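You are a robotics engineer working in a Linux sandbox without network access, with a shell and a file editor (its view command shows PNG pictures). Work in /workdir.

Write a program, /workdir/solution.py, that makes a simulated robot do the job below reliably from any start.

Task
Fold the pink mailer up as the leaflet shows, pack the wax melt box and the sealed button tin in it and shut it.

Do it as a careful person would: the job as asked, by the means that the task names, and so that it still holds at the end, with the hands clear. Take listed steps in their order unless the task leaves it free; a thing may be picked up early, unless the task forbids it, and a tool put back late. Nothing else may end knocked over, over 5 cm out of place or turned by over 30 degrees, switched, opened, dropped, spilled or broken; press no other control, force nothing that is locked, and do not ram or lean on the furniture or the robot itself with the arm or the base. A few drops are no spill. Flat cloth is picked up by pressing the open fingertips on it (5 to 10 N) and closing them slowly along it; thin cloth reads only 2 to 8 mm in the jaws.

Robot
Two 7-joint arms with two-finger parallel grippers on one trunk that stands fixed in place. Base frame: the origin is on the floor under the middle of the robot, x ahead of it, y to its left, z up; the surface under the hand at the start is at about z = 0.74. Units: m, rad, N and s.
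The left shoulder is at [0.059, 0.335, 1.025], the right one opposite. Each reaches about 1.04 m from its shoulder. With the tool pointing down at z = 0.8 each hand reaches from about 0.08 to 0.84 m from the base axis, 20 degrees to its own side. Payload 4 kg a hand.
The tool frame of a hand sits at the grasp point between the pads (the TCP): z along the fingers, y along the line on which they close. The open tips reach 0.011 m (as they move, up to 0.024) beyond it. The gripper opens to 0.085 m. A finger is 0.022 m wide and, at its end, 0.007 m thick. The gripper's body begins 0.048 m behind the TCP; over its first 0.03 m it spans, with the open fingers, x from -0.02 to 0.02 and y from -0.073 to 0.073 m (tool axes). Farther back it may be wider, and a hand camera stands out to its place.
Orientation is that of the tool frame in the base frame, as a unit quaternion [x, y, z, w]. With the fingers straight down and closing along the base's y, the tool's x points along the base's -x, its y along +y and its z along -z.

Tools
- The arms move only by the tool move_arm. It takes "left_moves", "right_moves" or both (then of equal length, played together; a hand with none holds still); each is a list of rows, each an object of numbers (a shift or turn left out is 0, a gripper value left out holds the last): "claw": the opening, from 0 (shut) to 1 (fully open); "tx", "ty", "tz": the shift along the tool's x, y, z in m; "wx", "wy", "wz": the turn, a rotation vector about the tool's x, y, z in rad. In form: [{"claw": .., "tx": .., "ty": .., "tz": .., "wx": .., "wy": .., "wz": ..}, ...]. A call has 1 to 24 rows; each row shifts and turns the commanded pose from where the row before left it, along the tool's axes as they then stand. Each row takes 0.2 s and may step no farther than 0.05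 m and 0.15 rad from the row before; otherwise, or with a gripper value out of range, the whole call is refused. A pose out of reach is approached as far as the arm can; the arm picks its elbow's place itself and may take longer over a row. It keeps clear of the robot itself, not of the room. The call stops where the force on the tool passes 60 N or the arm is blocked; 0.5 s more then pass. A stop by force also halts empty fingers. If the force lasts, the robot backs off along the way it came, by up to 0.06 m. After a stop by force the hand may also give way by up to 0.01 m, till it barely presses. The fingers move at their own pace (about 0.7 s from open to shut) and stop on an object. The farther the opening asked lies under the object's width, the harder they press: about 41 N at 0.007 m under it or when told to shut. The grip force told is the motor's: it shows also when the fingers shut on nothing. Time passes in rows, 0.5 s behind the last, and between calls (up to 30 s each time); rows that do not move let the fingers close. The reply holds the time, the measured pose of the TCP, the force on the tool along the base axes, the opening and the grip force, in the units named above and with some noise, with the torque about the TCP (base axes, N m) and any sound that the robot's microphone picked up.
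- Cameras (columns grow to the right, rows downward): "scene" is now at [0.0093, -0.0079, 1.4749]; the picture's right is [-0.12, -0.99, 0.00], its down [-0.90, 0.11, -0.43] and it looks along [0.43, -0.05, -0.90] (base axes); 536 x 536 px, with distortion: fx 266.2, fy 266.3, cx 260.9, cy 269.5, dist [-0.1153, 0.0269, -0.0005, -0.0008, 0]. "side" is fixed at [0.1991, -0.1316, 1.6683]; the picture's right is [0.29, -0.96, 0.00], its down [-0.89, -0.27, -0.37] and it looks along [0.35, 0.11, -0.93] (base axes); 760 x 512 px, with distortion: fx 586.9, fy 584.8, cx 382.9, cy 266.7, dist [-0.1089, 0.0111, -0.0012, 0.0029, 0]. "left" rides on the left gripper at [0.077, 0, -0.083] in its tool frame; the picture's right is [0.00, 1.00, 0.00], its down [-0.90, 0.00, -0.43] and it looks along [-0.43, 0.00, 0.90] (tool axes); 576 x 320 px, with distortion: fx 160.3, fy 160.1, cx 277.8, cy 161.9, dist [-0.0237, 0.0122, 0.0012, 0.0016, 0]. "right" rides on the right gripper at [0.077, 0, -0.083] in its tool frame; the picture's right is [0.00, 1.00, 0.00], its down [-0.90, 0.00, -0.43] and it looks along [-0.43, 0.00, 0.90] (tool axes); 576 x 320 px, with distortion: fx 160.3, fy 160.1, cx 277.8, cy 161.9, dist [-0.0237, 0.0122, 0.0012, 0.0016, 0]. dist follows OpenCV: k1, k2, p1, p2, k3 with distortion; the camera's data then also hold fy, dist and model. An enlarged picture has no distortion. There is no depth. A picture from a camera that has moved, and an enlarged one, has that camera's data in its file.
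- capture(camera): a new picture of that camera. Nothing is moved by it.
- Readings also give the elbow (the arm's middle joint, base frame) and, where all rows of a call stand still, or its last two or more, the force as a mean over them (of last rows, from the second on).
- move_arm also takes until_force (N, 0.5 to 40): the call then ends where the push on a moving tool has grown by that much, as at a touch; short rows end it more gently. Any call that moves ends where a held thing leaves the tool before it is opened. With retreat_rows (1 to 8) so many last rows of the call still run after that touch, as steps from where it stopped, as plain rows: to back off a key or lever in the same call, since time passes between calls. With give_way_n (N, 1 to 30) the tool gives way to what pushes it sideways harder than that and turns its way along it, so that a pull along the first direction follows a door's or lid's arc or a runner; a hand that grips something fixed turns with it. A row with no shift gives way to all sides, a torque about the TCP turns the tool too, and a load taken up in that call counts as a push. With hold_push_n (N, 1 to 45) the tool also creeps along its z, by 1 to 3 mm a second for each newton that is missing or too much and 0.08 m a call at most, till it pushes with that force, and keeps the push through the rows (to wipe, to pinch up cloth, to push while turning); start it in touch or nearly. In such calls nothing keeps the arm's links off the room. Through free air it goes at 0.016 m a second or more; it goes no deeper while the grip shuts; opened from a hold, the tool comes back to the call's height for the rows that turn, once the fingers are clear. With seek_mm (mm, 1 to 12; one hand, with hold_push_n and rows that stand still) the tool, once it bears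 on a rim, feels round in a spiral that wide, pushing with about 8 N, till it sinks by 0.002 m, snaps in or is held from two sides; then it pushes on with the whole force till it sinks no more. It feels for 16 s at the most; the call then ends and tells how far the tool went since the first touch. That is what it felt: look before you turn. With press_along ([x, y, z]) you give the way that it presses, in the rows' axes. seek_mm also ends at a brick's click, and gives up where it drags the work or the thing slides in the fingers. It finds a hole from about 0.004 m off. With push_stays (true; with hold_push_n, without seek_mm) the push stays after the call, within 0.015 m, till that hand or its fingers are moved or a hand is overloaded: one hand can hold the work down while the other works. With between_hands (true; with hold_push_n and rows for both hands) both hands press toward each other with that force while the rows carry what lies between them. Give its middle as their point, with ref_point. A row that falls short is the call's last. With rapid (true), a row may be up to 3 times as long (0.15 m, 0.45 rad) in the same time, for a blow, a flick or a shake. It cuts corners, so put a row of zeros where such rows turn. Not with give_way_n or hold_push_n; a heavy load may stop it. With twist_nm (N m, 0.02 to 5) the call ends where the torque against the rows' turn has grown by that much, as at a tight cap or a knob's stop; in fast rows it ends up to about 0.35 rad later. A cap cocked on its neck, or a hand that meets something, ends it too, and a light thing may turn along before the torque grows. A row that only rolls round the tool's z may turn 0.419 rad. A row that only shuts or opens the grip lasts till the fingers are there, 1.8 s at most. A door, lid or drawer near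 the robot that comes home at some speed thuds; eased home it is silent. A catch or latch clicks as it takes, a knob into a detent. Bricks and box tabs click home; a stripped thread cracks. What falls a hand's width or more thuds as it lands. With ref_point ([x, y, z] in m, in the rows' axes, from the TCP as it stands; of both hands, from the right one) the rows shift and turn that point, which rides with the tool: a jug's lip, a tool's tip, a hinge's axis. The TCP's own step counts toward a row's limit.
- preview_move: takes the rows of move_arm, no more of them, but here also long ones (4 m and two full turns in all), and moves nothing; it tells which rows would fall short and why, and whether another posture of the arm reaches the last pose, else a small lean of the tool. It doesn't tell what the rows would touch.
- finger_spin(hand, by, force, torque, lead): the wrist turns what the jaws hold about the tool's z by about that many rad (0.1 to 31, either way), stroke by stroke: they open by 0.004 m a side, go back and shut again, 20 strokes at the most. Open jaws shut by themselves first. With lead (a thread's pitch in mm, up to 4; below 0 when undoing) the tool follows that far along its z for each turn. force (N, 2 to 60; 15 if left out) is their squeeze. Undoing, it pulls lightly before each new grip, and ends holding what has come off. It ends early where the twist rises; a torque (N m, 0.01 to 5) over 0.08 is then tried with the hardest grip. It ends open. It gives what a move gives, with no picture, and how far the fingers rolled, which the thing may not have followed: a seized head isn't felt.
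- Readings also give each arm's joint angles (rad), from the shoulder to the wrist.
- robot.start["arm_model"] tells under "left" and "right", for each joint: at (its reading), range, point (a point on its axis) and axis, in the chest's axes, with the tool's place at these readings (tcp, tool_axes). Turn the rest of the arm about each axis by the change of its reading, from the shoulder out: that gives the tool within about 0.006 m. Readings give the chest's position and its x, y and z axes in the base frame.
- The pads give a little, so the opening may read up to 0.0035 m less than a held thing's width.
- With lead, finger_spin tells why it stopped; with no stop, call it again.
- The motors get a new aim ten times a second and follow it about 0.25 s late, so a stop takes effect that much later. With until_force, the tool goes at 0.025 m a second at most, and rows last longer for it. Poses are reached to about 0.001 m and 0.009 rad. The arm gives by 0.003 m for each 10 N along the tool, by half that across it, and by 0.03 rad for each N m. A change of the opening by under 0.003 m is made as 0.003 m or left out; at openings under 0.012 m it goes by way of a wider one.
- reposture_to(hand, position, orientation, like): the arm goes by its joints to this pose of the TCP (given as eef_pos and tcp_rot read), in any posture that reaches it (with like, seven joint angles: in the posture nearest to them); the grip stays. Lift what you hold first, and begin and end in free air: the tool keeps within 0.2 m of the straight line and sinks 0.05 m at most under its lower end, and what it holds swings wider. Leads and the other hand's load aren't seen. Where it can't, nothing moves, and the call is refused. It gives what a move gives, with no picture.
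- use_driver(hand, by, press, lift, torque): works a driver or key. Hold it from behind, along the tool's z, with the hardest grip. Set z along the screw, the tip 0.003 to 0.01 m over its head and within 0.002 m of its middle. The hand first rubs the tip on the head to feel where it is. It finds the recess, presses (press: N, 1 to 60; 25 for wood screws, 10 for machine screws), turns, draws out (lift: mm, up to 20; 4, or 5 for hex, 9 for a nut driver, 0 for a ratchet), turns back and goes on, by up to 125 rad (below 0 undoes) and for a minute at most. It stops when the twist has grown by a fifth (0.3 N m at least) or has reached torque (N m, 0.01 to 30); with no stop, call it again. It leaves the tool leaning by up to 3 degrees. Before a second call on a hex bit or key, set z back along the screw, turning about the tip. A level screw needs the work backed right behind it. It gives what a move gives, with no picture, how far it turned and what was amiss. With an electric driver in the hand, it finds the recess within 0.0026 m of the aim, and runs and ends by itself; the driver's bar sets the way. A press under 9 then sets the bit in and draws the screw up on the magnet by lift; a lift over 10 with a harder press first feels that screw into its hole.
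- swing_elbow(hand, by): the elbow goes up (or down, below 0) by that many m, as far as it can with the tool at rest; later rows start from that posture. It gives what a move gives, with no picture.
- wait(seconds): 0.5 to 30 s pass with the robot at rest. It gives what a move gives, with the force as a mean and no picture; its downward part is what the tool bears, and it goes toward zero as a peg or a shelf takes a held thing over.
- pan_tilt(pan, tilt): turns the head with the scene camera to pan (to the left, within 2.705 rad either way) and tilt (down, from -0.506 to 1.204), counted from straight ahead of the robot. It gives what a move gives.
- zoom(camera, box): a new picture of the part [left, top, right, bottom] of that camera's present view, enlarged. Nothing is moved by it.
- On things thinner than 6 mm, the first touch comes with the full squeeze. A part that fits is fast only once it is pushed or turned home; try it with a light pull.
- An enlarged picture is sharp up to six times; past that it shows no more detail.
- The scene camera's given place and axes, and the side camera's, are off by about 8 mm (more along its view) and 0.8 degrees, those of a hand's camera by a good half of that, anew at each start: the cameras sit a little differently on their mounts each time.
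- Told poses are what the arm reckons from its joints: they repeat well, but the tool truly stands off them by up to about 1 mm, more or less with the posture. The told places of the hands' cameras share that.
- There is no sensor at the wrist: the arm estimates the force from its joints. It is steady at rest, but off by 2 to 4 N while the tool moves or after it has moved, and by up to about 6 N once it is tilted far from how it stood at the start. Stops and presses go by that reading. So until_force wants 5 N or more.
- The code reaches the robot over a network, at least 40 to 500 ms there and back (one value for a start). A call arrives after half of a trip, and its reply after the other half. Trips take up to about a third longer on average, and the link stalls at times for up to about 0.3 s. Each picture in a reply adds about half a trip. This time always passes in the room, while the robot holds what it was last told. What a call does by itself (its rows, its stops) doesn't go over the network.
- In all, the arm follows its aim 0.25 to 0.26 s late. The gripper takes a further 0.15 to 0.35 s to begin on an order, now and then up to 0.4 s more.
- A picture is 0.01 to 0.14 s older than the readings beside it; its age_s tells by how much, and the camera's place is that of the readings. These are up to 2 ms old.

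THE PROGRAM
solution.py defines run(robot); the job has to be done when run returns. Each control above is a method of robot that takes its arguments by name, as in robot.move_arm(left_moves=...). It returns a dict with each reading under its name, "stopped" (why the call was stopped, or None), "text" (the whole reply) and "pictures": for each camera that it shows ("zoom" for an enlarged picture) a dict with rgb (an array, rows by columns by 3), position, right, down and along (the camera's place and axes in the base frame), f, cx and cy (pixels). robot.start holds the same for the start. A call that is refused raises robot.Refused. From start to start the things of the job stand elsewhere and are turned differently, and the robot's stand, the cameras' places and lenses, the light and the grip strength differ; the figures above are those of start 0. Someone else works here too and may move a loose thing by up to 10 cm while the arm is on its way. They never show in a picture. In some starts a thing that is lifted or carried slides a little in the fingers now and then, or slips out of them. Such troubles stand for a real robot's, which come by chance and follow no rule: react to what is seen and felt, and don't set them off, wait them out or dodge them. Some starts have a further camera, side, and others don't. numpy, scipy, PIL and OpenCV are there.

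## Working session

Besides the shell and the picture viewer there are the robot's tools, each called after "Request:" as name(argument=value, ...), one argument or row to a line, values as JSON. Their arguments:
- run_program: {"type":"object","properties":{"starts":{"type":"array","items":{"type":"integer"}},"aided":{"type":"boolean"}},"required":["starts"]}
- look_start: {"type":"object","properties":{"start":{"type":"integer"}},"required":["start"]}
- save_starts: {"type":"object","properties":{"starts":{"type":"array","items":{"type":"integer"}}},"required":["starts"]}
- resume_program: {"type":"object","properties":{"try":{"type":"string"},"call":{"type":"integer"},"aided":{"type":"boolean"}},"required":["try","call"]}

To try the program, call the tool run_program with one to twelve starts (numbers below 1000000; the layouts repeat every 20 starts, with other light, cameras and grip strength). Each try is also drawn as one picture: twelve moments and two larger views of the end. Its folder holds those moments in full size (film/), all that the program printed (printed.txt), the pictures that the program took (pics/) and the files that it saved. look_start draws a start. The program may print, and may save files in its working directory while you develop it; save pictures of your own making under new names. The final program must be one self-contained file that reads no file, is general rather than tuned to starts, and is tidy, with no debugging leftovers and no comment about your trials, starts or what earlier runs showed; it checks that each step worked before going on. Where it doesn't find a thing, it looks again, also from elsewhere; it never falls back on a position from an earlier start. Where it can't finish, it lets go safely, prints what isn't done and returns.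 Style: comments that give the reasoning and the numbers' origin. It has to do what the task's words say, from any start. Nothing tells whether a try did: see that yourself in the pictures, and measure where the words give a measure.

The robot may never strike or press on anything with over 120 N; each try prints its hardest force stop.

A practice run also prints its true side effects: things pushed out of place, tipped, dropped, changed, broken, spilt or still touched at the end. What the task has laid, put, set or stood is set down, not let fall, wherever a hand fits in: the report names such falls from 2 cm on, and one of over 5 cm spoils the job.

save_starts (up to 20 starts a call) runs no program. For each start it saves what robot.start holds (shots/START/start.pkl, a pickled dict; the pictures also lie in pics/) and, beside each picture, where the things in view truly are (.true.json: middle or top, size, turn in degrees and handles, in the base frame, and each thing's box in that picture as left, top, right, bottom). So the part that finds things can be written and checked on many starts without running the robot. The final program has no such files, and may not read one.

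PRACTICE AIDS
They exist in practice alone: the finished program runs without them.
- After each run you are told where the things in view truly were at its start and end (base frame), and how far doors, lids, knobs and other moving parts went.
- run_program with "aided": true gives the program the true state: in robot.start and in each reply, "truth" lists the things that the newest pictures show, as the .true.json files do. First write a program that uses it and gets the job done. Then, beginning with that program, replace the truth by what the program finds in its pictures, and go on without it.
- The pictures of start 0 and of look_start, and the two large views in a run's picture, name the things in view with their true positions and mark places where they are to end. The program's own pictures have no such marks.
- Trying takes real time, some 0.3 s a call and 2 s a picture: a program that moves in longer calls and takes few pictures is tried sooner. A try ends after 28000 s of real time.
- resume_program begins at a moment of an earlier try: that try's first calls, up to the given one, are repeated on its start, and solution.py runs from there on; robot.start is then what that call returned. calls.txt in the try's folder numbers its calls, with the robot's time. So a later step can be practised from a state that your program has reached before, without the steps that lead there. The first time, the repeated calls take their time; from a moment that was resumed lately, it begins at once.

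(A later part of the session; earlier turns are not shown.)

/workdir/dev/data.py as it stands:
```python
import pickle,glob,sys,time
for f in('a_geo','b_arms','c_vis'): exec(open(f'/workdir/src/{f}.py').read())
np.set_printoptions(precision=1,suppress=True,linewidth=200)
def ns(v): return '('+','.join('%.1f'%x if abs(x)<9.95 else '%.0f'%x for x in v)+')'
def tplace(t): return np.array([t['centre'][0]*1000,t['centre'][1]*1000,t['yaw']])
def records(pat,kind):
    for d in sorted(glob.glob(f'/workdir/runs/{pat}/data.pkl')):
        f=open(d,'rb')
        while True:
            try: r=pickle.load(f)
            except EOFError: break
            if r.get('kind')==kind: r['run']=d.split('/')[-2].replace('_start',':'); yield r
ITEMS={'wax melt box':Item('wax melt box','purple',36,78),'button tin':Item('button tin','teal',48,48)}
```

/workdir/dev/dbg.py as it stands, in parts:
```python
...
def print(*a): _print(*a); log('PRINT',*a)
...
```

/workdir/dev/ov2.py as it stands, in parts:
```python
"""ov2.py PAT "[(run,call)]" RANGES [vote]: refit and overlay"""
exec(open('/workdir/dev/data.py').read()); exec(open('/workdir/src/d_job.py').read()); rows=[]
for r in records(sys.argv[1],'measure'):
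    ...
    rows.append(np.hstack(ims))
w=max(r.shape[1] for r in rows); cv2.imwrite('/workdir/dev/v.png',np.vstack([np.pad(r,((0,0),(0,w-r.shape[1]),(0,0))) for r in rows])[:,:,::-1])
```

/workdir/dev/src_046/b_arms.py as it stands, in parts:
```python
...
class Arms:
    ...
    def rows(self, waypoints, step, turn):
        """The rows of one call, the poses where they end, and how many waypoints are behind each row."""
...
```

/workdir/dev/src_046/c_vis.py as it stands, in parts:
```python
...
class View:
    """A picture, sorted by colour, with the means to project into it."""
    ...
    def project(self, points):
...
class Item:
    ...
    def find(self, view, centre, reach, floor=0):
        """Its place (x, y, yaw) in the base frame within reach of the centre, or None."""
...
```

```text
truly, parts that move: pink mailer right front ear turns from 90 (shut) to 0 (open) degrees: -0 at the start, -2.3 to 166.6 on the way, 89.5 at the end; pink mailer right inner wall turns from 90 (shut) to 0 (open) degrees: 0 at the start, 0 to 111.3 on the way, 86.4 at the end; pink mailer right wall top turns from 90 (shut) to 0 (open) degrees: 0 at the start, 0 to 99.5 on the way, 93 at the end; pink mailer right outer wall turns from 90 (shut) to 0 (open) degrees: -0 at the start, -0 to 90.4 on the way, 89.6 at the end; pink mailer left inner wall turns from 90 (shut) to 0 (open) degrees: 0 at the start, -0.1 to 107.6 on the way, 86.4 at the end; pink mailer left back ear turns from 90 (shut) to 0 (open) degrees: 0 at the start, -27.1 to 170 on the way, 89.5 at the end; pink mailer left lid wing turns from 90 (shut) to 0 (open) degrees: 0 at the start, 0 to 172 on the way, 90.7 at the end; pink mailer left wall top turns from 90 (shut) to 0 (open) degrees: 0 at the start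, -0.1 to 94 on the way, 92.9 at the end
done

start 4: the program ran to its end; ended at 782 s after 382 calls; force stops 0; side effects: none; picture: runs/047_start4/film.png
truly, at the start (base frame, m): pink mailer middle [0.476, 0.083, 0.741], turned -75.0 degrees; wax melt box middle [0.698, 0.323, 0.748], turned 172.0 degrees; pink mailer inside top [0.48, 0.084, 0.743], turned -75.0 degrees; sealed button tin middle [0.749, -0.236, 0.748], turned -143.0 degrees; pink mailer left inner wall middle [0.423, 0.273, 0.741], turned to 0.0 degrees (shut 90.0, open 0.0); corrugated card layer middle [0.479, 0.462, 0.754], turned -90.0 degrees; pink mailer left wall top middle [0.433, 0.239, 0.741], turned to 0.0 degrees (shut 90.0, open 0.0); ribbed drying rack middle [0.521, 0.462, 0.746], turned -90.0 degrees; blue daisy blotter middle [0.562, 0.462, 0.754], turned -90.0 degrees; pink mailer left back ear middle [0.526, 0.214, 0.741], turned to 0.0 degrees (shut 90.0, open 0.0); pink viola blotter middle [0.396, 0.462, 0.754], turned -90.0 degrees; pink mailer left outer wall middle [0.442, 0.204, 0.741], turned to -0.0 degrees (shut 90.0, open 0.0); brass k letter middle [0.64, -0.527, 0.754], turned -90.0 degrees; pink mailer left lid wing middle [0.61, 0.229, 0.741], turned to 0.0 degrees (shut 90.0, open 0.0); corrugated card layer middle [0.645, 0.462, 0.754], turned -90.0 degrees; brass v letter middle [0.64, -0.477, 0.754], turned -90.0 degrees
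truly, at the end (base frame, m): pink mailer middle [0.459, 0.001, 0.742], turned -88.0 degrees; wax melt box middle [0.457, 0.042, 0.752], turned 2.0 degrees; pink mailer inside top [0.463, 0.001, 0.743], turned -88.0 degrees; sealed button tin middle [0.458, -0.017, 0.751], turned -120.0 degrees; pink viola blotter middle [0.396, 0.462, 0.754], turned -90.0 degrees; corrugated card layer middle [0.479, 0.462, 0.754], turned -90.0 degrees; ribbed drying rack middle [0.521, 0.462, 0.746], turned -90.0 degrees; blue daisy blotter middle [0.562, 0.462, 0.754], turned -90.0 degrees; pink mailer left wall top middle [0.456, 0.091, 0.806], turned to 94.9 degrees (shut 90.0, open 0.0); pink mailer right wall top middle [0.461, -0.089, 0.806], turned to 92.9 degrees (shut 90.0, open 0.0); brass v letter middle [0.64, -0.477, 0.754], turned -90.0 degrees; corrugated card layer middle [0.645, 0.462, 0.754], turned -90.0 degrees; pink mailer left front ear middle [0.426, 0.09, 0.773], turned to 89.5 degrees (shut 90.0, open 0.0); pink mailer right front ear middle [0.432, -0.09, 0.773], turned to 89.5 degrees (shut 90.0, open 0.0); pink mailer left outer wall middle [0.456, 0.094, 0.774], turned to 89.6 degrees (shut 90.0, open 0.0); pink mailer right outer wall middle [0.461, -0.093, 0.774], turned to 89.6 degrees (shut 90.0, open 0.0)
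truly, parts that move: pink mailer left inner wall turns from 90 (shut) to 0 (open) degrees: 0 at the start, 0 to 109.1 on the way, 85.4 at the end; pink mailer left wall top turns from 90 (shut) to 0 (open) degrees: 0 at the start, 0 to 98.8 on the way, 94.9 at the end; pink mailer left back ear turns from 90 (shut) to 0 (open) degrees: 0 at the start, -37.1 to 164.4 on the way, 89.5 at the end; pink mailer left outer wall turns from 90 (shut) to 0 (open) degrees: -0 at the start, -1.8 to 90.4 on the way, 89.6 at the end; pink mailer left lid wing turns from 90 (shut) to 0 (open) degrees: 0 at the start, 0 to 172 on the way, 91.2 at the end; pink mailer left front ear turns from 90 (shut) to 0 (open) degrees: -0 at the start, -4.3 to 172 on the way, 89.5 at the end; pink mailer back wall turns from 90 (shut) to 0 (open) degrees: -0 at the start, -0.4 to 159.2 on the way, 91.1 at the end; pink mailer right wall top turns from 90 (shut) to 0 (open) degrees: 0 at the start, 0 to 99.5 on the way, 92.9 at the end
pack the wax melt box: the wax melt box has been moved
shut the lid: the lid has not stayed shut
done

start 5: the program ran to its end; ended at 765 s after 339 calls; force stops 0; side effects: none; picture: runs/047_start5/film.png
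truly, at the start (base frame, m): pink mailer middle [0.453, -0.127, 0.741], turned -40.0 degrees; wax melt box middle [0.513, 0.176, 0.748], turned -124.0 degrees; pink mailer inside top [0.455, -0.124, 0.743], turned -40.0 degrees; sealed button tin middle [0.731, -0.321, 0.748], turned -84.0 degrees; pink mailer right front ear middle [0.485, -0.264, 0.741], turned to -0.0 degrees (shut 90.0, open 0.0); pink mailer left lid wing middle [0.48, 0.069, 0.741], turned to 0.0 degrees (shut 90.0, open 0.0); pink mailer right outer wall middle [0.549, -0.209, 0.741], turned to -0.0 degrees (shut 90.0, open 0.0); pink mailer front wall middle [0.398, -0.192, 0.741], turned to 0.0 degrees (shut 90.0, open 0.0); pink mailer left back ear middle [0.42, 0.009, 0.741], turned to 0.0 degrees (shut 90.0, open 0.0); pink mailer right wall top middle [0.577, -0.232, 0.741], turned to 0.0 degrees (shut 90.0, open 0.0); pink mailer right inner wall middle [0.603, -0.255, 0.741], turned to 0.0 degrees (shut 90.0, open 0.0); pink mailer lid middle [0.561, 0.001, 0.741], turned to -0.0 degrees (shut 90.0, open 0.0); pink mailer tuck flap middle [0.613, 0.062, 0.741], turned to -0.0 degrees (shut 90.0, open 0.0); pink mailer left wall top middle [0.329, -0.023, 0.741], turned to 0.0 degrees (shut 90.0, open 0.0); pink mailer right back ear middle [0.593, -0.136, 0.741], turned to 0.0 degrees (shut 90.0, open 0.0); pink mailer left outer wall middle [0.356, -0.046, 0.741], turned to -0.0 degrees (shut 90.0, open 0.0)
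truly, at the end (base frame, m): pink mailer middle [0.453, 0.001, 0.741], turned -91.0 degrees; wax melt box middle [0.453, 0.042, 0.751], turned -180.0 degrees; pink mailer inside top [0.457, 0.001, 0.743], turned -91.0 degrees; sealed button tin middle [0.452, -0.02, 0.751], turned -56.0 degrees; corrugated card layer middle [0.379, 0.362, 0.754], turned -90.0 degrees; ribbed drying rack middle [0.421, 0.362, 0.746], turned -90.0 degrees; blue daisy blotter middle [0.462, 0.362, 0.754], turned -90.0 degrees; pink viola blotter middle [0.296, 0.362, 0.754], turned -90.0 degrees; corrugated card layer middle [0.545, 0.362, 0.754], turned -90.0 degrees; brass wing nut middle [0.548, 0.498, 0.757], turned -90.0 degrees; flower press base middle [0.442, 0.57, 0.772], turned -90.0 degrees; pink mailer left wall top middle [0.454, 0.091, 0.806], turned to 92.8 degrees (shut 90.0, open 0.0); brass v letter middle [0.54, -0.577, 0.754], turned -90.0 degrees; pink mailer right wall top middle [0.452, -0.089, 0.806], turned to 92.9 degrees (shut 90.0, open 0.0); hardware block middle [0.548, 0.57, 0.747], turned -90.0 degrees; pink mailer left front ear middle [0.425, 0.091, 0.773], turned to 89.5 degrees (shut 90.0, open 0.0)
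truly, parts that move: pink mailer right front ear turns from 90 (shut) to 0 (open) degrees: -0 at the start, -5.9 to 169.9 on the way, 89.5 at the end; pink mailer left lid wing turns from 90 (shut) to 0 (open) degrees: 0 at the start, 0 to 172 on the way, 92.7 at the end; pink mailer right outer wall turns from 90 (shut) to 0 (open) degrees: -0 at the start, -0 to 90.4 on the way, 89.6 at the end; pink mailer front wall turns from 90 (shut) to 0 (open) degrees: 0 at the start, 0 to 137.8 on the way, 89.2 at the end; pink mailer left back ear turns from 90 (shut) to 0 (open) degrees: 0 at the start, -27 to 164.8 on the way, 89.5 at the end; pink mailer right wall top turns from 90 (shut) to 0 (open) degrees: 0 at the start, -0.1 to 99.4 on the way, 92.9 at the end; pink mailer right inner wall turns from 90 (shut) to 0 (open) degrees: 0 at the start, 0 to 99.2 on the way, 86.4 at the end; pink mailer lid turns from 90 (shut) to 0 (open) degrees: -0 at the start, -53 to 91.4 on the way, 91.4 at the end
done

start 10: the program ran to its end; ended at 775 s after 386 calls; force stops 0; side effects: none; picture: runs/047_start10/film.png
truly, at the start (base frame, m): pink mailer middle [0.393, 0.003, 0.741], turned -94.0 degrees; wax melt box middle [0.561, 0.257, 0.748], turned 96.0 degrees; pink mailer inside top [0.397, 0.002, 0.743], turned -94.0 degrees; sealed button tin middle [0.651, -0.193, 0.748], turned -8.0 degrees; blue daisy blotter middle [0.512, 0.462, 0.754], turned -90.0 degrees; corrugated card layer middle [0.595, 0.462, 0.754], turned -90.0 degrees; ribbed drying rack middle [0.471, 0.462, 0.746], turned -90.0 degrees; corrugated card layer middle [0.429, 0.462, 0.754], turned -90.0 degrees; pink mailer left inner wall middle [0.406,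 0.199, 0.741], turned to 0.0 degrees (shut 90.0, open 0.0); pink mailer right back ear middle [0.469, -0.115, 0.741], turned to 0.0 degrees (shut 90.0, open 0.0); pink mailer right lid wing middle [0.554, -0.114, 0.741], turned to 0.0 degrees (shut 90.0, open 0.0); pink mailer right inner wall middle [0.381, -0.194, 0.741], turned to 0.0 degrees (shut 90.0, open 0.0); pink mailer right wall top middle [0.383, -0.159, 0.741], turned to 0.0 degrees (shut 90.0, open 0.0); pink mailer left wall top middle [0.404, 0.164, 0.741], turned to 0.0 degrees (shut 90.0, open 0.0); pink mailer right outer wall middle [0.385, -0.123, 0.741], turned to -0.0 degrees (shut 90.0, open 0.0); pink mailer left back ear middle [0.484, 0.11, 0.741], turned to 0.0 degrees (shut 90.0, open 0.0)
truly, at the end (base frame, m): pink mailer middle [0.459, 0.001, 0.742], turned -88.0 degrees; wax melt box middle [0.457, 0.044, 0.752], turned 2.0 degrees; pink mailer inside top [0.463, 0.001, 0.743], turned -88.0 degrees; sealed button tin middle [0.46, -0.017, 0.751], turned 5.0 degrees; pink viola blotter middle [0.346, 0.462, 0.754], turned -90.0 degrees; corrugated card layer middle [0.429, 0.462, 0.754], turned -90.0 degrees; ribbed drying rack middle [0.471, 0.462, 0.746], turned -90.0 degrees; blue daisy blotter middle [0.512, 0.462, 0.754], turned -90.0 degrees; brass v letter middle [0.59, -0.477, 0.754], turned -90.0 degrees; corrugated card layer middle [0.595, 0.462, 0.754], turned -90.0 degrees; pink mailer left wall top middle [0.457, 0.091, 0.806], turned to 94.9 degrees (shut 90.0, open 0.0); brass k letter middle [0.59, -0.527, 0.754], turned -90.0 degrees; pink mailer right wall top middle [0.461, -0.089, 0.806], turned to 92.9 degrees (shut 90.0, open 0.0); pink mailer left front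 ear middle [0.427, 0.091, 0.773], turned to 89.5 degrees (shut 90.0, open 0.0); pink mailer left outer wall middle [0.457, 0.095, 0.774], turned to 89.6 degrees (shut 90.0, open 0.0); pink mailer right front ear middle [0.432, -0.09, 0.773], turned to 89.5 degrees (shut 90.0, open 0.0)
truly, parts that move: pink mailer left inner wall turns from 90 (shut) to 0 (open) degrees: 0 at the start, 0 to 99.7 on the way, 85.4 at the end; pink mailer right back ear turns from 90 (shut) to 0 (open) degrees: 0 at the start, -67.9 to 168.3 on the way, 89.5 at the end; pink mailer right lid wing turns from 90 (shut) to 0 (open) degrees: 0 at the start, -6.4 to 172 on the way, 91 at the end; pink mailer right inner wall turns from 90 (shut) to 0 (open) degrees: 0 at the start, 0 to 99.5 on the way, 86.4 at the end; pink mailer right wall top turns from 90 (shut) to 0 (open) degrees: 0 at the start, 0 to 99.4 on the way, 92.9 at the end; pink mailer left wall top turns from 90 (shut) to 0 (open) degrees: 0 at the start, 0 to 99 on the way, 94.9 at the end; pink mailer right outer wall turns from 90 (shut) to 0 (open) degrees: -0 at the start, -0 to 90.4 on the way, 89.6 at the end; pink mailer left back ear turns from 90 (shut) to 0 (open) degrees: 0 at the start, -36.5 to 170.1 on the way, 89.5 at the end
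pack the button tin: it slipped out of the fingers
shut the lid: the lid has not stayed shut
done

start 11: the program ran to its end; ended at 652 s after 328 calls; force stops 0; side effects: none; picture: runs/047_start11/film.png
truly, at the start (base frame, m): pink mailer middle [0.416, 0.026, 0.741], turned -70.0 degrees; wax melt box middle [0.667, 0.277, 0.748], turned 98.0 degrees; pink mailer inside top [0.42, 0.028, 0.743], turned -70.0 degrees; sealed button tin middle [0.635, -0.232, 0.748], turned -180.0 degrees; pink mailer right wall top middle [0.47, -0.126, 0.741], turned to 0.0 degrees (shut 90.0, open 0.0); pink mailer right inner wall middle [0.482, -0.159, 0.741], turned to 0.0 degrees (shut 90.0, open 0.0); pink mailer right outer wall middle [0.458, -0.092, 0.741], turned to -0.0 degrees (shut 90.0, open 0.0); pink mailer right front ear middle [0.375, -0.108, 0.741], turned to -0.0 degrees (shut 90.0, open 0.0); pink mailer left lid wing middle [0.539, 0.183, 0.741], turned to 0.0 degrees (shut 90.0, open 0.0); pink mailer left back ear middle [0.457, 0.161, 0.741], turned to 0.0 degrees (shut 90.0, open 0.0); pink mailer right back ear middle [0.533, -0.052, 0.741], turned to 0.0 degrees (shut 90.0, open 0.0); pink mailer left inner wall middle [0.35, 0.212, 0.741], turned to 0.0 degrees (shut 90.0, open 0.0); pink mailer left wall top middle [0.362, 0.179, 0.741], turned to 0.0 degrees (shut 90.0, open 0.0); pink mailer left outer wall middle [0.374, 0.145, 0.741], turned to -0.0 degrees (shut 90.0, open 0.0); pink mailer front wall middle [0.336, -0.002, 0.741], turned to 0.0 degrees (shut 90.0, open 0.0); pink mailer lid middle [0.575, 0.083, 0.741], turned to -0.0 degrees (shut 90.0, open 0.0)
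truly, at the end (base frame, m): pink mailer middle [0.453, 0.001, 0.741], turned -89.0 degrees; wax melt box middle [0.453, 0.042, 0.751], turned 1.0 degrees; pink mailer inside top [0.457, 0.001, 0.743], turned -89.0 degrees; sealed button tin middle [0.453, -0.018, 0.751], turned -160.0 degrees; pink viola blotter middle [0.346, 0.462, 0.754], turned -90.0 degrees; corrugated card layer middle [0.429, 0.462, 0.754], turned -90.0 degrees; ribbed drying rack middle [0.471, 0.462, 0.746], turned -90.0 degrees; blue daisy blotter middle [0.512, 0.462, 0.754], turned -90.0 degrees; brass v letter middle [0.59, -0.477, 0.754], turned -90.0 degrees; corrugated card layer middle [0.595, 0.462, 0.754], turned -90.0 degrees; pink mailer left wall top middle [0.452, 0.092, 0.806], turned to 92.9 degrees (shut 90.0, open 0.0); brass k letter middle [0.59, -0.527, 0.754], turned -90.0 degrees; pink mailer right wall top middle [0.454, -0.089, 0.806], turned to 92.8 degrees (shut 90.0, open 0.0); pink mailer left front ear middle [0.422, 0.091, 0.773], turned to 89.5 degrees (shut 90.0, open 0.0); pink mailer left outer wall middle [0.452, 0.095, 0.774], turned to 89.6 degrees (shut 90.0, open 0.0); pink mailer right front ear middle [0.424, -0.089, 0.773], turned to 89.5 degrees (shut 90.0, open 0.0)
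truly, parts that move: pink mailer right wall top turns from 90 (shut) to 0 (open) degrees: 0 at the start, 0 to 99.5 on the way, 92.8 at the end; pink mailer right inner wall turns from 90 (shut) to 0 (open) degrees: 0 at the start, 0 to 100.1 on the way, 86.6 at the end; pink mailer right outer wall turns from 90 (shut) to 0 (open) degrees: -0 at the start, -0 to 90.4 on the way, 89.6 at the end; pink mailer right front ear turns from 90 (shut) to 0 (open) degrees: -0 at the start, -5.5 to 167.6 on the way, 89.5 at the end; pink mailer left lid wing turns from 90 (shut) to 0 (open) degrees: 0 at the start, 0 to 169.1 on the way, 92.3 at the end; pink mailer left back ear turns from 90 (shut) to 0 (open) degrees: 0 at the start, -29.3 to 164.2 on the way, 89.5 at the end; pink mailer right back ear turns from 90 (shut) to 0 (open) degrees: 0 at the start, -57.6 to 168.7 on the way, 89.5 at the end; pink mailer left inner wall turns from 90 (shut) to 0 (open) degrees: 0 at the start, 0 to 104.9 on the way, 86.5 at the end
done

start 12: the program ran to its end; ended at 643 s after 327 calls; force stops 0; side effects: none; picture: runs/047_start12/film.png
truly, at the start (base frame, m): pink mailer middle [0.364, -0.053, 0.741], turned -56.0 degrees; wax melt box middle [0.627, 0.231, 0.748], turned 97.0 degrees; pink mailer inside top [0.367, -0.051, 0.743], turned -56.0 degrees; sealed button tin middle [0.611, -0.244, 0.748], turned -10.0 degrees; pink mailer right inner wall middle [0.473, -0.217, 0.741], turned to 0.0 degrees (shut 90.0, open 0.0); pink mailer right wall top middle [0.454, -0.188, 0.741], turned to 0.0 degrees (shut 90.0, open 0.0); pink mailer right outer wall middle [0.434, -0.158, 0.741], turned to -0.0 degrees (shut 90.0, open 0.0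); pink mailer right back ear middle [0.496, -0.101, 0.741], turned to 0.0 degrees (shut 90.0, open 0.0); pink mailer right front ear middle [0.357, -0.194, 0.741], turned to -0.0 degrees (shut 90.0, open 0.0); pink mailer right lid wing middle [0.563, -0.048, 0.741], turned to 0.0 degrees (shut 90.0, open 0.0); pink mailer left lid wing middle [0.445, 0.128, 0.741], turned to 0.0 degrees (shut 90.0, open 0.0); pink mailer back wall middle [0.435, -0.006, 0.741], turned to -0.0 degrees (shut 90.0, open 0.0); pink mailer left back ear middle [0.371, 0.087, 0.741], turned to 0.0 degrees (shut 90.0, open 0.0); pink mailer front wall middle [0.293, -0.1, 0.741], turned to -0.0 degrees (shut 90.0, open 0.0); pink mailer lid middle [0.504, 0.04, 0.741], turned to -0.0 degrees (shut 90.0, open 0.0); pink mailer tuck flap middle [0.57, 0.084, 0.741], turned to -0.0 degrees (shut 90.0, open 0.0)
truly, at the end (base frame, m): pink mailer middle [0.455, -0.001, 0.741], turned -91.0 degrees; wax melt box middle [0.454, 0.041, 0.751], turned 0.0 degrees; pink mailer inside top [0.459, -0.001, 0.743], turned -91.0 degrees; sealed button tin middle [0.456, -0.019, 0.751], turned 9.0 degrees; corrugated card layer middle [0.379, 0.362, 0.754], turned -90.0 degrees; ribbed drying rack middle [0.421, 0.362, 0.746], turned -90.0 degrees; blue daisy blotter middle [0.462, 0.362, 0.754], turned -90.0 degrees; pink viola blotter middle [0.296, 0.362, 0.754], turned -90.0 degrees; corrugated card layer middle [0.545, 0.362, 0.754], turned -90.0 degrees; brass wing nut middle [0.548, 0.498, 0.757], turned -90.0 degrees; flower press base middle [0.442, 0.57, 0.772], turned -90.0 degrees; steel washer middle [0.548, 0.545, 0.756], turned -90.0 degrees; pink mailer right wall top middle [0.454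, -0.091, 0.806], turned to 92.9 degrees (shut 90.0, open 0.0); brass v letter middle [0.54, -0.577, 0.754], turned -90.0 degrees; pink mailer left wall top middle [0.456, 0.09, 0.806], turned to 93.1 degrees (shut 90.0, open 0.0); hardware block middle [0.548, 0.57, 0.747], turned -90.0 degrees
truly, parts that move: pink mailer right inner wall turns from 90 (shut) to 0 (open) degrees: 0 at the start, 0 to 108.8 on the way, 86.4 at the end; pink mailer right wall top turns from 90 (shut) to 0 (open) degrees: 0 at the start, 0 to 99.5 on the way, 92.9 at the end; pink mailer right outer wall turns from 90 (shut) to 0 (open) degrees: -0 at the start, -0 to 90.4 on the way, 89.6 at the end; pink mailer right back ear turns from 90 (shut) to 0 (open) degrees: 0 at the start, -68 to 168.8 on the way, 89.5 at the end; pink mailer right front ear turns from 90 (shut) to 0 (open) degrees: -0 at the start, -7.7 to 168.4 on the way, 89.5 at the end; pink mailer right lid wing turns from 90 (shut) to 0 (open) degrees: 0 at the start, -6.2 to 172 on the way, 91.2 at the end; pink mailer left lid wing turns from 90 (shut) to 0 (open) degrees: 0 at the start, 0 to 172 on the way, 90.7 at the end; pink mailer back wall turns from 90 (shut) to 0 (open) degrees: -0 at the start, -0.5 to 159.2 on the way, 91.1 at the end
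done

start 13: the program ran to its end; ended at 702 s after 353 calls; force stops 0; side effects: none; picture: runs/047_start13/film.png
truly, at the start (base frame, m): pink mailer middle [0.371, -0.053, 0.741], turned -114.0 degrees; wax melt box middle [0.56, 0.224, 0.748], turned -100.0 degrees; pink mailer inside top [0.375, -0.055, 0.743], turned -114.0 degrees; sealed button tin middle [0.518, -0.306, 0.748], turned 82.0 degrees; pink mailer left inner wall middle [0.451, 0.127, 0.741], turned to 0.0 degrees (shut 90.0, open 0.0); pink mailer left wall top middle [0.437, 0.095, 0.741], turned to 0.0 degrees (shut 90.0, open 0.0); pink mailer left back ear middle [0.494, 0.016, 0.741], turned to 0.0 degrees (shut 90.0, open 0.0); pink mailer left outer wall middle [0.423, 0.062, 0.741], turned to -0.0 degrees (shut 90.0, open 0.0); pink mailer left lid wing middle [0.568, -0.025, 0.741], turned to 0.0 degrees (shut 90.0, open 0.0); pink mailer left front ear middle [0.341, 0.084, 0.741], turned to -0.0 degrees (shut 90.0, open 0.0); pink mailer right lid wing middle [0.482, -0.218, 0.741], turned to 0.0 degrees (shut 90.0, open 0.0); brass v letter middle [0.54, -0.527, 0.754], turned -90.0 degrees; brass diamond ornament middle [0.606, -0.527, 0.754], turned -90.0 degrees; pink mailer back wall middle [0.449, -0.088, 0.741], turned to -0.0 degrees (shut 90.0, open 0.0); pink mailer lid middle [0.525, -0.122, 0.741], turned to -0.0 degrees (shut 90.0, open 0.0); pink mailer right back ear middle [0.402, -0.19, 0.741], turned to 0.0 degrees (shut 90.0, open 0.0)
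truly, at the end (base frame, m): pink mailer middle [0.452, 0.002, 0.741], turned -90.0 degrees; wax melt box middle [0.451, 0.043, 0.751], turned -180.0 degrees; pink mailer inside top [0.456, 0.002, 0.743], turned -90.0 degrees; sealed button tin middle [0.453, -0.016, 0.751], turned 99.0 degrees; corrugated card layer middle [0.379, 0.412, 0.754], turned -90.0 degrees; ribbed drying rack middle [0.421, 0.412, 0.746], turned -90.0 degrees; blue daisy blotter middle [0.462, 0.412, 0.754], turned -90.0 degrees; pink viola blotter middle [0.296, 0.412, 0.754], turned -90.0 degrees; corrugated card layer middle [0.545, 0.412, 0.754], turned -90.0 degrees; brass v letter middle [0.54, -0.527, 0.754], turned -90.0 degrees; brass wing nut middle [0.548, 0.548, 0.757], turned -90.0 degrees; pink mailer left wall top middle [0.452, 0.092, 0.806], turned to 93.5 degrees (shut 90.0, open 0.0); brass k letter middle [0.54, -0.577, 0.754], turned -90.0 degrees; pink mailer right wall top middle [0.452, -0.089, 0.806], turned to 92.8 degrees (shut 90.0, open 0.0); flower press base middle [0.442, 0.62, 0.772], turned -90.0 degrees; brass diamond ornament middle [0.606, -0.527, 0.754], turned -90.0 degrees
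truly, parts that move: pink mailer left inner wall turns from 90 (shut) to 0 (open) degrees: 0 at the start, 0 to 107.5 on the way, 85.8 at the end; pink mailer left wall top turns from 90 (shut) to 0 (open) degrees: 0 at the start, 0 to 97.4 on the way, 93.5 at the end; pink mailer left back ear turns from 90 (shut) to 0 (open) degrees: 0 at the start, -30.3 to 170.5 on the way, 89.5 at the end; pink mailer left outer wall turns from 90 (shut) to 0 (open) degrees: -0 at the start, -0.7 to 90.4 on the way, 89.6 at the end; pink mailer left lid wing turns from 90 (shut) to 0 (open) degrees: 0 at the start, 0 to 172 on the way, 91.3 at the end; pink mailer left front ear turns from 90 (shut) to 0 (open) degrees: -0 at the start, -5.8 to 166.8 on the way, 89.5 at the end; pink mailer right lid wing turns from 90 (shut) to 0 (open) degrees: 0 at the start, -5.6 to 172 on the way, 91.2 at the end; pink mailer back wall turns from 90 (shut) to 0 (open) degrees: -0 at the start, -0.4 to 156.2 on the way, 91.2 at the end
done

start 14: the program ran to its end; ended at 684 s after 322 calls; force stops 0; side effects: none; picture: runs/047_start14/film.png
truly, at the start (base frame, m): pink mailer middle [0.467, 0.028, 0.741], turned -98.0 degrees; wax melt box middle [0.659, 0.204, 0.748], turned 14.0 degrees; pink mailer inside top [0.471, 0.027, 0.743], turned -98.0 degrees; sealed button tin middle [0.675, -0.217, 0.748], turned 119.0 degrees; pink mailer right inner wall middle [0.442, -0.168, 0.741], turned to 0.0 degrees (shut 90.0, open 0.0); pink mailer right wall top middle [0.446, -0.133, 0.741], turned to 0.0 degrees (shut 90.0, open 0.0); pink mailer left inner wall middle [0.493, 0.223, 0.741], turned to 0.0 degrees (shut 90.0, open 0.0); pink mailer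 right outer wall middle [0.451, -0.097, 0.741], turned to -0.0 degrees (shut 90.0, open 0.0); pink mailer left wall top middle [0.489, 0.188, 0.741], turned to 0.0 degrees (shut 90.0, open 0.0); pink mailer right back ear middle [0.535, -0.096, 0.741], turned to 0.0 degrees (shut 90.0, open 0.0); corrugated card layer middle [0.479, 0.412, 0.754], turned -90.0 degrees; pink mailer left outer wall middle [0.484, 0.152, 0.741], turned to -0.0 degrees (shut 90.0, open 0.0); pink viola blotter middle [0.396, 0.412, 0.754], turned -90.0 degrees; pink mailer left front ear middle [0.399, 0.151, 0.741], turned to -0.0 degrees (shut 90.0, open 0.0); ribbed drying rack middle [0.521, 0.412, 0.746], turned -90.0 degrees; pink mailer right lid wing middle [0.62, -0.1, 0.741], turned to 0.0 degrees (shut 90.0, open 0.0)
truly, at the end (base frame, m): pink mailer middle [0.457, 0.001, 0.741], turned -90.0 degrees; wax melt box middle [0.459, 0.042, 0.751], turned 0.0 degrees; pink mailer inside top [0.461, 0.001, 0.743], turned -90.0 degrees; sealed button tin middle [0.458, -0.018, 0.751], turned 138.0 degrees; pink viola blotter middle [0.396, 0.412, 0.754], turned -90.0 degrees; corrugated card layer middle [0.479, 0.412, 0.754], turned -90.0 degrees; ribbed drying rack middle [0.521, 0.412, 0.746], turned -90.0 degrees; blue daisy blotter middle [0.562, 0.412, 0.754], turned -90.0 degrees; pink mailer left wall top middle [0.457, 0.091, 0.806], turned to 93.5 degrees (shut 90.0, open 0.0); pink mailer right wall top middle [0.456, -0.089, 0.806], turned to 92.8 degrees (shut 90.0, open 0.0); corrugated card layer middle [0.645, 0.412, 0.754], turned -90.0 degrees; pink mailer left front ear middle [0.428, 0.091, 0.773], turned to 89.5 degrees (shut 90.0, open 0.0); pink mailer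 left outer wall middle [0.457, 0.095, 0.774], turned to 89.6 degrees (shut 90.0, open 0.0); pink mailer right front ear middle [0.426, -0.089, 0.773], turned to 89.5 degrees (shut 90.0, open 0.0); pink mailer right outer wall middle [0.456, -0.092, 0.774], turned to 89.6 degrees (shut 90.0, open 0.0); pink mailer left lid wing middle [0.459, 0.083, 0.78], turned to 90.6 degrees (shut 90.0, open 0.0)
truly, parts that move: pink mailer right inner wall turns from 90 (shut) to 0 (open) degrees: 0 at the start, 0 to 99.6 on the way, 86.6 at the end; pink mailer right wall top turns from 90 (shut) to 0 (open) degrees: 0 at the start, 0 to 99.4 on the way, 92.8 at the end; pink mailer left inner wall turns from 90 (shut) to 0 (open) degrees: 0 at the start, 0 to 99.5 on the way, 85.8 at the end; pink mailer right outer wall turns from 90 (shut) to 0 (open) degrees: -0 at the start, -0 to 90.4 on the way, 89.6 at the end; pink mailer left wall top turns from 90 (shut) to 0 (open) degrees: 0 at the start, 0 to 99.2 on the way, 93.5 at the end; pink mailer right back ear turns from 90 (shut) to 0 (open) degrees: 0 at the start, -61.7 to 169.7 on the way, 89.5 at the end; pink mailer left outer wall turns from 90 (shut) to 0 (open) degrees: -0 at the start, -0 to 90.4 on the way, 89.6 at the end; pink mailer left front ear turns from 90 (shut) to 0 (open) degrees: -0 at the start, -5.9 to 167.8 on the way, 89.5 at the end
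done

start 16: the program ran to its end; ended at 537 s after 286 calls; force stops 0; side effects: none; picture: runs/047_start16/film.png
truly, at the start (base frame, m): pink mailer middle [0.39, 0.067, 0.741], turned -102.0 degrees; wax melt box middle [0.455, 0.369, 0.748], turned 107.0 degrees; pink mailer inside top [0.394, 0.066, 0.743], turned -102.0 degrees; sealed button tin middle [0.501, -0.154, 0.748], turned 51.0 degrees; pink mailer right lid wing middle [0.532, -0.072, 0.741], turned to 0.0 degrees (shut 90.0, open 0.0); pink mailer right back ear middle [0.448, -0.061, 0.741], turned to 0.0 degrees (shut 90.0, open 0.0); pink mailer left inner wall middle [0.431, 0.26, 0.741], turned to 0.0 degrees (shut 90.0, open 0.0); corrugated card layer middle [0.545, 0.562, 0.754], turned -90.0 degrees; pink mailer left wall top middle [0.424, 0.226, 0.741], turned to 0.0 degrees (shut 90.0, open 0.0); pink mailer right inner wall middle [0.348, -0.125, 0.741], turned to 0.0 degrees (shut 90.0, open 0.0); pink mailer right wall top middle [0.356, -0.091, 0.741], turned to 0.0 degrees (shut 90.0, open 0.0); blue daisy blotter middle [0.462, 0.562, 0.754], turned -90.0 degrees; pink mailer right outer wall middle [0.363, -0.056, 0.741], turned to -0.0 degrees (shut 90.0, open 0.0); pink mailer lid middle [0.554, 0.032, 0.741], turned to -0.0 degrees (shut 90.0, open 0.0); pink mailer tuck flap middle [0.632, 0.015, 0.741], turned to -0.0 degrees (shut 90.0, open 0.0); pink mailer back wall middle [0.473, 0.049, 0.741], turned to -0.0 degrees (shut 90.0, open 0.0)
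truly, at the end (base frame, m): pink mailer middle [0.452, 0.008, 0.741], turned -90.0 degrees; wax melt box middle [0.451, 0.043, 0.751], turned 0.0 degrees; pink mailer inside top [0.456, 0.008, 0.743], turned -90.0 degrees; sealed button tin middle [0.62, -0.182, 0.748], turned 30.0 degrees; brass v letter middle [0.54, -0.377, 0.754], turned -90.0 degrees; brass k letter middle [0.54, -0.427, 0.754], turned -90.0 degrees; corrugated card layer middle [0.379, 0.562, 0.754], turned -90.0 degrees; ribbed drying rack middle [0.421, 0.562, 0.746], turned -90.0 degrees; blue daisy blotter middle [0.462, 0.562, 0.754], turned -90.0 degrees; pink viola blotter middle [0.296, 0.562, 0.754], turned -90.0 degrees; pink mailer left lid wing middle [0.526, 0.114, 0.853], turned to 1.1 degrees (shut 90.0, open 0.0); brass diamond ornament middle [0.606, -0.377, 0.754], turned -90.0 degrees; brass e letter middle [0.606, -0.427, 0.754], turned -90.0 degrees; pink mailer right lid wing middle [0.526, -0.098, 0.853], turned to 0.7 degrees (shut 90.0, open 0.0); pink mailer left wall top middle [0.452, 0.098, 0.806], turned to 91.8 degrees (shut 90.0, open 0.0); corrugated card layer middle [0.545, 0.562, 0.754], turned -90.0 degrees
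truly, parts that move: pink mailer right lid wing turns from 90 (shut) to 0 (open) degrees: 0 at the start, 0 to 5.3 on the way, 0.7 at the end; pink mailer right back ear turns from 90 (shut) to 0 (open) degrees: 0 at the start, -46.7 to 169 on the way, 89.5 at the end; pink mailer left inner wall turns from 90 (shut) to 0 (open) degrees: 0 at the start, 0 to 105.8 on the way, 87.5 at the end; pink mailer left wall top turns from 90 (shut) to 0 (open) degrees: 0 at the start, 0 to 91.9 on the way, 91.8 at the end; pink mailer right inner wall turns from 90 (shut) to 0 (open) degrees: 0 at the start, -0.1 to 109.8 on the way, 86.4 at the end; pink mailer right wall top turns from 90 (shut) to 0 (open) degrees: 0 at the start, -0.1 to 99.5 on the way, 93 at the end; pink mailer right outer wall turns from 90 (shut) to 0 (open) degrees: -0 at the start, -0.1 to 90.4 on the way, 89.6 at the end; pink mailer lid turns from 90 (shut) to 0 (open) degrees: -0 at the start, -50.8 to -0 on the way, -24.6 at the end
pack the button tin: the button tin is not where it was
pack the button tin: the button tin is not where it was
pack the button tin: the button tin is not where it was
pack the button tin: the button tin is not where it was
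Not done: pack the button tin

start 17: the program ran to its end; ended at 850 s after 426 calls; force stops 0; side effects: none; picture: runs/047_start17/film.png
truly, at the start (base frame, m): pink mailer middle [0.437, 0.087, 0.741], turned -67.0 degrees; wax melt box middle [0.661, 0.339, 0.748], turned -176.0 degrees; pink mailer inside top [0.441, 0.088, 0.743], turned -67.0 degrees; sealed button tin middle [0.482, -0.255, 0.748], turned -166.0 degrees; pink mailer right inner wall middle [0.513, -0.095, 0.741], turned to 0.0 degrees (shut 90.0, open 0.0); pink mailer right wall top middle [0.5, -0.062, 0.741], turned to 0.0 degrees (shut 90.0, open 0.0); pink mailer right outer wall middle [0.486, -0.029, 0.741], turned to -0.0 degrees (shut 90.0, open 0.0); pink mailer right front ear middle [0.404, -0.05, 0.741], turned to -0.0 degrees (shut 90.0, open 0.0); pink mailer right back ear middle [0.558, 0.015, 0.741], turned to 0.0 degrees (shut 90.0, open 0.0); pink mailer left back ear middle [0.47, 0.224, 0.741], turned to 0.0 degrees (shut 90.0, open 0.0); pink mailer right lid wing middle [0.633, 0.055, 0.741], turned to 0.0 degrees (shut 90.0, open 0.0); pink mailer left lid wing middle [0.551, 0.25, 0.741], turned to 0.0 degrees (shut 90.0, open 0.0); pink mailer left wall top middle [0.374, 0.236, 0.741], turned to 0.0 degrees (shut 90.0, open 0.0); pink mailer left inner wall middle [0.36, 0.269, 0.741], turned to 0.0 degrees (shut 90.0, open 0.0); pink mailer left outer wall middle [0.388, 0.203, 0.741], turned to -0.0 degrees (shut 90.0, open 0.0); pink mailer front wall middle [0.359, 0.054, 0.741], turned to -0.0 degrees (shut 90.0, open 0.0)
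truly, at the end (base frame, m): pink mailer middle [0.441, -0.003, 0.742], turned -96.0 degrees; wax melt box middle [0.448, 0.034, 0.752], turned -5.0 degrees; pink mailer inside top [0.445, -0.004, 0.743], turned -96.0 degrees; sealed button tin middle [0.439, -0.026, 0.751], turned -165.0 degrees; pink viola blotter middle [0.396, 0.512, 0.754], turned -90.0 degrees; corrugated card layer middle [0.479, 0.512, 0.754], turned -90.0 degrees; ribbed drying rack middle [0.521, 0.512, 0.746], turned -90.0 degrees; blue daisy blotter middle [0.562, 0.512, 0.754], turned -90.0 degrees; pink mailer right wall top middle [0.431, -0.093, 0.806], turned to 92.8 degrees (shut 90.0, open 0.0); pink mailer left wall top middle [0.45, 0.087, 0.806], turned to 94.8 degrees (shut 90.0, open 0.0); brass v letter middle [0.64, -0.427, 0.754], turned -90.0 degrees; pink mailer right outer wall middle [0.431, -0.096, 0.774], turned to 89.6 degrees (shut 90.0, open 0.0); brass k letter middle [0.64, -0.477, 0.754], turned -90.0 degrees; pink mailer right front ear middle [0.402, -0.09, 0.773], turned to 89.5 degrees (shut 90.0, open 0.0); pink mailer left front ear middle [0.42, 0.09, 0.773], turned to 89.5 degrees (shut 90.0, open 0.0); pink mailer right inner wall middle [0.432, -0.089, 0.774], turned to 86.5 degrees (shut 90.0, open 0.0)
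truly, parts that move: pink mailer right inner wall turns from 90 (shut) to 0 (open) degrees: 0 at the start, 0 to 109.4 on the way, 86.5 at the end; pink mailer right wall top turns from 90 (shut) to 0 (open) degrees: 0 at the start, 0 to 99.5 on the way, 92.8 at the end; pink mailer right outer wall turns from 90 (shut) to 0 (open) degrees: -0 at the start, -0 to 90.4 on the way, 89.6 at the end; pink mailer right front ear turns from 90 (shut) to 0 (open) degrees: -0 at the start, -7 to 170.2 on the way, 89.5 at the end; pink mailer right back ear turns from 90 (shut) to 0 (open) degrees: 0 at the start, -70.9 to 168.5 on the way, 89.5 at the end; pink mailer left back ear turns from 90 (shut) to 0 (open) degrees: 0 at the start, -38.8 to 169.5 on the way, 89.5 at the end; pink mailer right lid wing turns from 90 (shut) to 0 (open) degrees: 0 at the start, -4.8 to 172 on the way, 92.6 at the end; pink mailer left lid wing turns from 90 (shut) to 0 (open) degrees: 0 at the start, 0 to 172 on the way, 90.6 at the end
shut the lid: the lid has not stayed shut
shut the lid: the lid has not stayed shut
done
```

```bash
cd /workdir; sed -n '/^9 /,$p' runs/047_start16/log.txt | cut -c1-160 | head -24; for s in 0 4 10 17; do echo == $s; sed -n '/^12 /,$p' runs/047_start$s/log.txt | cut -c1-170; done; for s in 1 3 5 11 12 13 14; do grep -h -E "wing=|lid=.*flap" runs/047_start$s/log.txt | sed 's/.*err//; s/\[.*//' | tr '\n' ';'; echo; done
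```

```text
9 pack the button tin @244 472s
  247 but true(620,-182,30) z8 err(0.2,1.0,-0.0)
  248 M(451,8.4,-90) err(-0.6,0.4,0.1)  
  250 but true(620,-182,30) z8 None
PRINT pack the button tin: the button tin is not where it was
  250 withdraw 
  257 but true(620,-182,30) z8 err(0.2,1.0,-0.0)
  258 M(451,8.3,-90) err(-0.6,0.3,0.1)  
  260 but true(620,-182,30) z8 None
PRINT pack the button tin: the button tin is not where it was
  260 withdraw 
  267 but true(620,-182,30) z8 err(0.1,1.0,-0.0)
  268 M(451,8.0,-90) err(-0.6,0.0,0.1)  
  270 but true(620,-182,30) z8 None
PRINT pack the button tin: the button tin is not where it was
  270 withdraw 
  277 but true(620,-182,30) z8 err(0.3,0.9,-0.0)
  278 M(451,8.2,-90) err(-0.6,0.2,0.2)  
  280 but true(620,-182,30) z8 None
PRINT pack the button tin: the button tin is not where it was
  280 withdraw 
PRINT Not done: pack the button tin
== 0
12 shut the lid @306 656s
  SABOTAGE
  330 M(455,1.7,-89) err(0.2,-1.3,0.1) lid=50/-28? flap=48/-0?  
PRINT shut the lid: the lid has not stayed shut
  333 withdraw 
  339 M(455,1.6,-89) err(0.2,-1.4,0.0) lid=50/-28? flap=48/-0?  
   359> stopped in row 13 (right hand): the force on the tool passed its limit at 64 N (the readin
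PRINT shut the lid: stopped in row 13 (right hand): the force on the tool passed its limit at 64 N (the readings are from after the stop); the commanded pose is now the m
  359 withdraw 
  372 M(449,2.9,-93) err(0.7,-2.1,0.5) lid=12/-28? flap=62/-0? MOVED 
  403 M(451,1.1,-91) err(0.4,-1.9,0.1) lid=90/-28? flap=81/-0?  
end @406 934s
PRINT done
== 4
12 shut the lid @314 614s
  SABOTAGE
   330> stopped in row 3 (left hand): the held thing left the tool; the commanded pose is now the 
  339 M(454,1.0,-91) err(-1.6,-0.0,-0.6) lid=49/-29? flap=46/-0? [Rwing 91]  
PRINT shut the lid: the lid has not stayed shut
  342 withdraw 
  348 M(454,1.1,-91) err(-1.6,0.1,-0.5) lid=49/-29? flap=47/-0? [Rwing 91]  
  379 M(458,0.9,-89) err(-1.0,-0.1,-0.7) lid=90/-29? flap=84/-0? [Rwing 91]  
end @382 782s
PRINT done
== 10
12 shut the lid @319 604s
  SABOTAGE
  343 M(455,1.9,-90) err(-1.2,0.9,-0.3) lid=49/-29? flap=48/-0? [Lwing 90]  
PRINT shut the lid: the lid has not stayed shut
  346 withdraw 
  352 M(455,1.8,-90) err(-1.1,0.8,-0.3) lid=49/-29? flap=48/-0? [Lwing 90]  
  383 M(458,2.0,-89) err(-0.5,1.0,-0.8) lid=89/-29? flap=81/-0? [Lwing 90]  
end @386 775s
PRINT done
== 17
12 shut the lid @315 582s
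  SABOTAGE
   331> stopped in row 3 (left hand): the held thing left the tool; the commanded pose is now the 
  340 M(455,0.7,-90) err(0.2,-0.3,0.2) lid=49/-30? flap=46/-0?  
PRINT shut the lid: the lid has not stayed shut
  343 withdraw 
  349 M(455,0.6,-90) err(0.1,-0.4,0.1) lid=49/-30? flap=47/-0?  
   369> stopped in row 11 (right hand): the held thing left the tool; the commanded pose is now th
   370> stopped in row 3 (right hand): the held thing left the tool; the commanded pose is now the
  382 M(447,-2.2,-93) err(0.1,-0.2,0.3) lid=52/-30? flap=47/-0? MOVED 
PRINT shut the lid: the lid has not stayed shut
  385 withdraw 
  391 M(447,-2.1,-93) err(0.0,-0.1,0.4) lid=52/-30? flap=48/-0?  
   411> stopped in row 6 (right hand): the held thing left the tool; the commanded pose is now the
  423 M(442,-4.0,-96) err(0.6,-1.0,0.3) lid=88/-30? flap=82/-0? MOVED 
end @426 850s
PRINT done
(0.5,-2.4,-0.4) lid=-27/-29? flap=0/-0?  ;(-0.3,-2.3,0.6) lid=-26/-29? Rwing=95/0?  ;(0.6,0.0,-0.8) lid=-26/-29? Lwing=96/92  ;(0.0,-1.9,-0.1) lid=88/-29? flap=82/-0?  ;
(-0.0,-1.9,0.3) lid=-27/-27? flap=0/-0?  ;(-0.8,-2.1,0.6) lid=-26/-27? Rwing=95/0?  ;(-0.2,1.0,-0.7) lid=-27/-27? Lwing=95/91  ;(-0.3,-0.7,0.5) lid=90/-27? flap=83/-0?  ;
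(0.7,-2.1,-0.0) lid=-27/-26? flap=0/0?  ;(-0.1,-1.3,-0.1) lid=-23/-26? Rwing=100/1?  ;(-0.3,0.6,-0.6) lid=-25/-26? Lwing=97/93  ;(0.1,-0.6,0.8) lid=90/-26? flap=83/0?  ;
(0.1,-0.6,-0.5) lid=-27/-27? flap=4/-0?  ;(-0.8,0.3,0.7) lid=-25/-27? Rwing=94/1?  ;(-0.3,0.4,-0.2) lid=-25/-27? Lwing=96/1?  ;(0.1,0.1,-0.4) lid=89/-27? flap=83/-0?  ;
(1.4,-0.7,-1.4) lid=-28/-29? flap=22/0?  ;(0.7,-0.0,-0.6) lid=-26/-29? Rwing=94/0?  ;(0.6,1.3,-0.1) lid=-25/-29? Lwing=100/1?  ;(-0.2,1.7,-0.0) lid=90/-29? flap=81/0? ;
(1.3,-0.1,-1.4) lid=-27/-28? flap=0/0?  ;(0.2,0.5,-0.3) lid=-25/-28? Rwing=93/1?  ;(-0.1,0.6,-0.1) lid=-25/-28? Lwing=95/1?  ;(0.7,-0.1,-0.2) lid=90/-28? flap=81/0?  ;
(0.8,0.2,-0.4) lid=-26/-26? flap=1/-0?  ;(0.5,0.2,-0.1) lid=-25/-26? Rwing=100/0?  ;(1.4,0.7,0.1) lid=-24/-26? Lwing=100/1?  ;(0.6,-0.2,-0.3) lid=89/-26? flap=83/-0? ;
```

```bash
cd /workdir; cat dev/ti.py; for s in 0 1 3 4 5 10 11 12 13 14 16 17; do echo "== $s: $(grep -E '^[0-9]+ ' runs/047_start$s/log.txt | awk '{n=$(NF-1); sub("@","",n); if(p!="") printf "%s:%d ", k, n-p; p=n; k=$1}')"; sed -n '1,/^12 /p' runs/047_start$s/log.txt | grep -E 'PRINT|SHORT|limit|blocked|!|F\(|reposture|closer|None' | cut -c1-150 | head -5; done
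```

```text
exec(open('dev/data.py').read()); last=None; n=0
for r in records(sys.argv[1],'item'):
    it=ITEMS[r['name']]; f=it.find(View(*r['view']),*r['args']); t=tplace(r['truth'][it.name])
    if r['run']!=last: last=r['run']; n=0; print('\n'+last,end=' ')
    n+=1
    if n<int(sys.argv[2]): print(r['call'],it.name[0],'None' if f is None else ns([*(f-t)[:2],wrap((f-t)[2],-90,180)*(not it.is_round)]),end='; ')
== 0: 0:23 1:23 2:23 3:29 4:14 5:22 6:31 7:37 8:35 9:21 10:19 11:29 
== 1: 0:23 1:16 2:23 3:30 4:14 5:22 6:30 7:35 8:35 9:21 10:19 11:29 
== 3: 0:23 1:30 2:23 3:29 4:14 5:22 6:33 7:37 8:37 9:21 10:19 11:29 
== 4: 0:23 1:16 2:23 3:29 4:14 5:22 6:31 7:37 8:50 9:21 10:19 11:29 
PRINT pack the wax melt box: the wax melt box has been moved
== 5: 0:23 1:30 2:23 3:29 4:14 5:22 6:30 7:36 8:35 9:21 10:19 11:29 
== 10: 0:23 1:16 2:23 3:30 4:14 5:22 6:32 7:39 8:35 9:37 10:19 11:29 
PRINT pack the button tin: it slipped out of the fingers
== 11: 0:23 1:16 2:23 3:29 4:14 5:22 6:33 7:36 8:35 9:21 10:19 11:29 
   49> lF(0.2,4.3,44)
== 12: 0:23 1:16 2:23 3:30 4:14 5:22 6:31 7:36 8:35 9:21 10:19 11:29 
== 13: 0:23 1:30 2:23 3:29 4:14 5:22 6:31 7:36 8:49 9:21 10:19 11:29 
== 14: 0:23 1:9 2:23 3:30 4:14 5:22 6:32 7:37 8:35 9:21 10:19 11:29 
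== 16: 0:23 1:30 2:23 3:29 4:14 5:22 6:32 7:36 8:35 
   63> lF(0.7,3.3,43)
  250 but true(620,-182,30) z8 None
PRINT pack the button tin: the button tin is not where it was
  260 but true(620,-182,30) z8 None
PRINT pack the button tin: the button tin is not where it was
== 17: 0:23 1:30 2:23 3:30 4:14 5:22 6:30 7:36 8:37 9:21 10:19 11:30 
```

```bash
cd /workdir; cat > dev/iv.py <<'E'
"""iv.py PAT "[(run,call)]": item views with colour masks"""
exec(open('/workdir/dev/data.py').read()); rows=[]
for r in records(sys.argv[1],'item'):
    if (r['run'],r['call']) not in eval(sys.argv[2]): continue
    it=ITEMS[r['name']]; v=View(*r['view']); im=r['view'][0]['rgb'].copy(); t=tplace(r['truth'][it.name]); print(it.find(v,*r['args']),t)
    m=(im*.5+np.dstack([v.colours['purple'],v.colours['teal'],v.table])*120).astype(np.uint8)
    p=v.project(np.r_[t[:2],757.]); cv2.circle(m,tuple(map(int,p)),3,(255,255,0),1); x,y=map(int,p); print(im[y-12:y+13:6,x-12:x+13:6].reshape(-1,3).T)
    rows.append(np.hstack([im,m]))
w=max(r.shape[1] for r in rows); cv2.imwrite('/workdir/dev/v.png',np.vstack([np.pad(r,((0,0),(0,w-r.shape[1]),(0,0))) for r in rows])[:,:,::-1])
E
python3 dev/iv.py 047_start16 "[('047:16',250)]"
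```

```text
None [ 620. -182.   30.]
[[108 151 152 179 106 137 231 252 164 148 120 254 251 243 154 164 149 229 220 174 143 212 188 221 149]
 [118 163 180 195 113 160 246 255 208 183 175 255 255 255 201 191 193 248 251 212 156 234 221 238 164]
 [126 158 172 189 119 155 236 255 197 176 167 254 254 255 192 185 184 242 244 204 163 230 213 232 172]]
```

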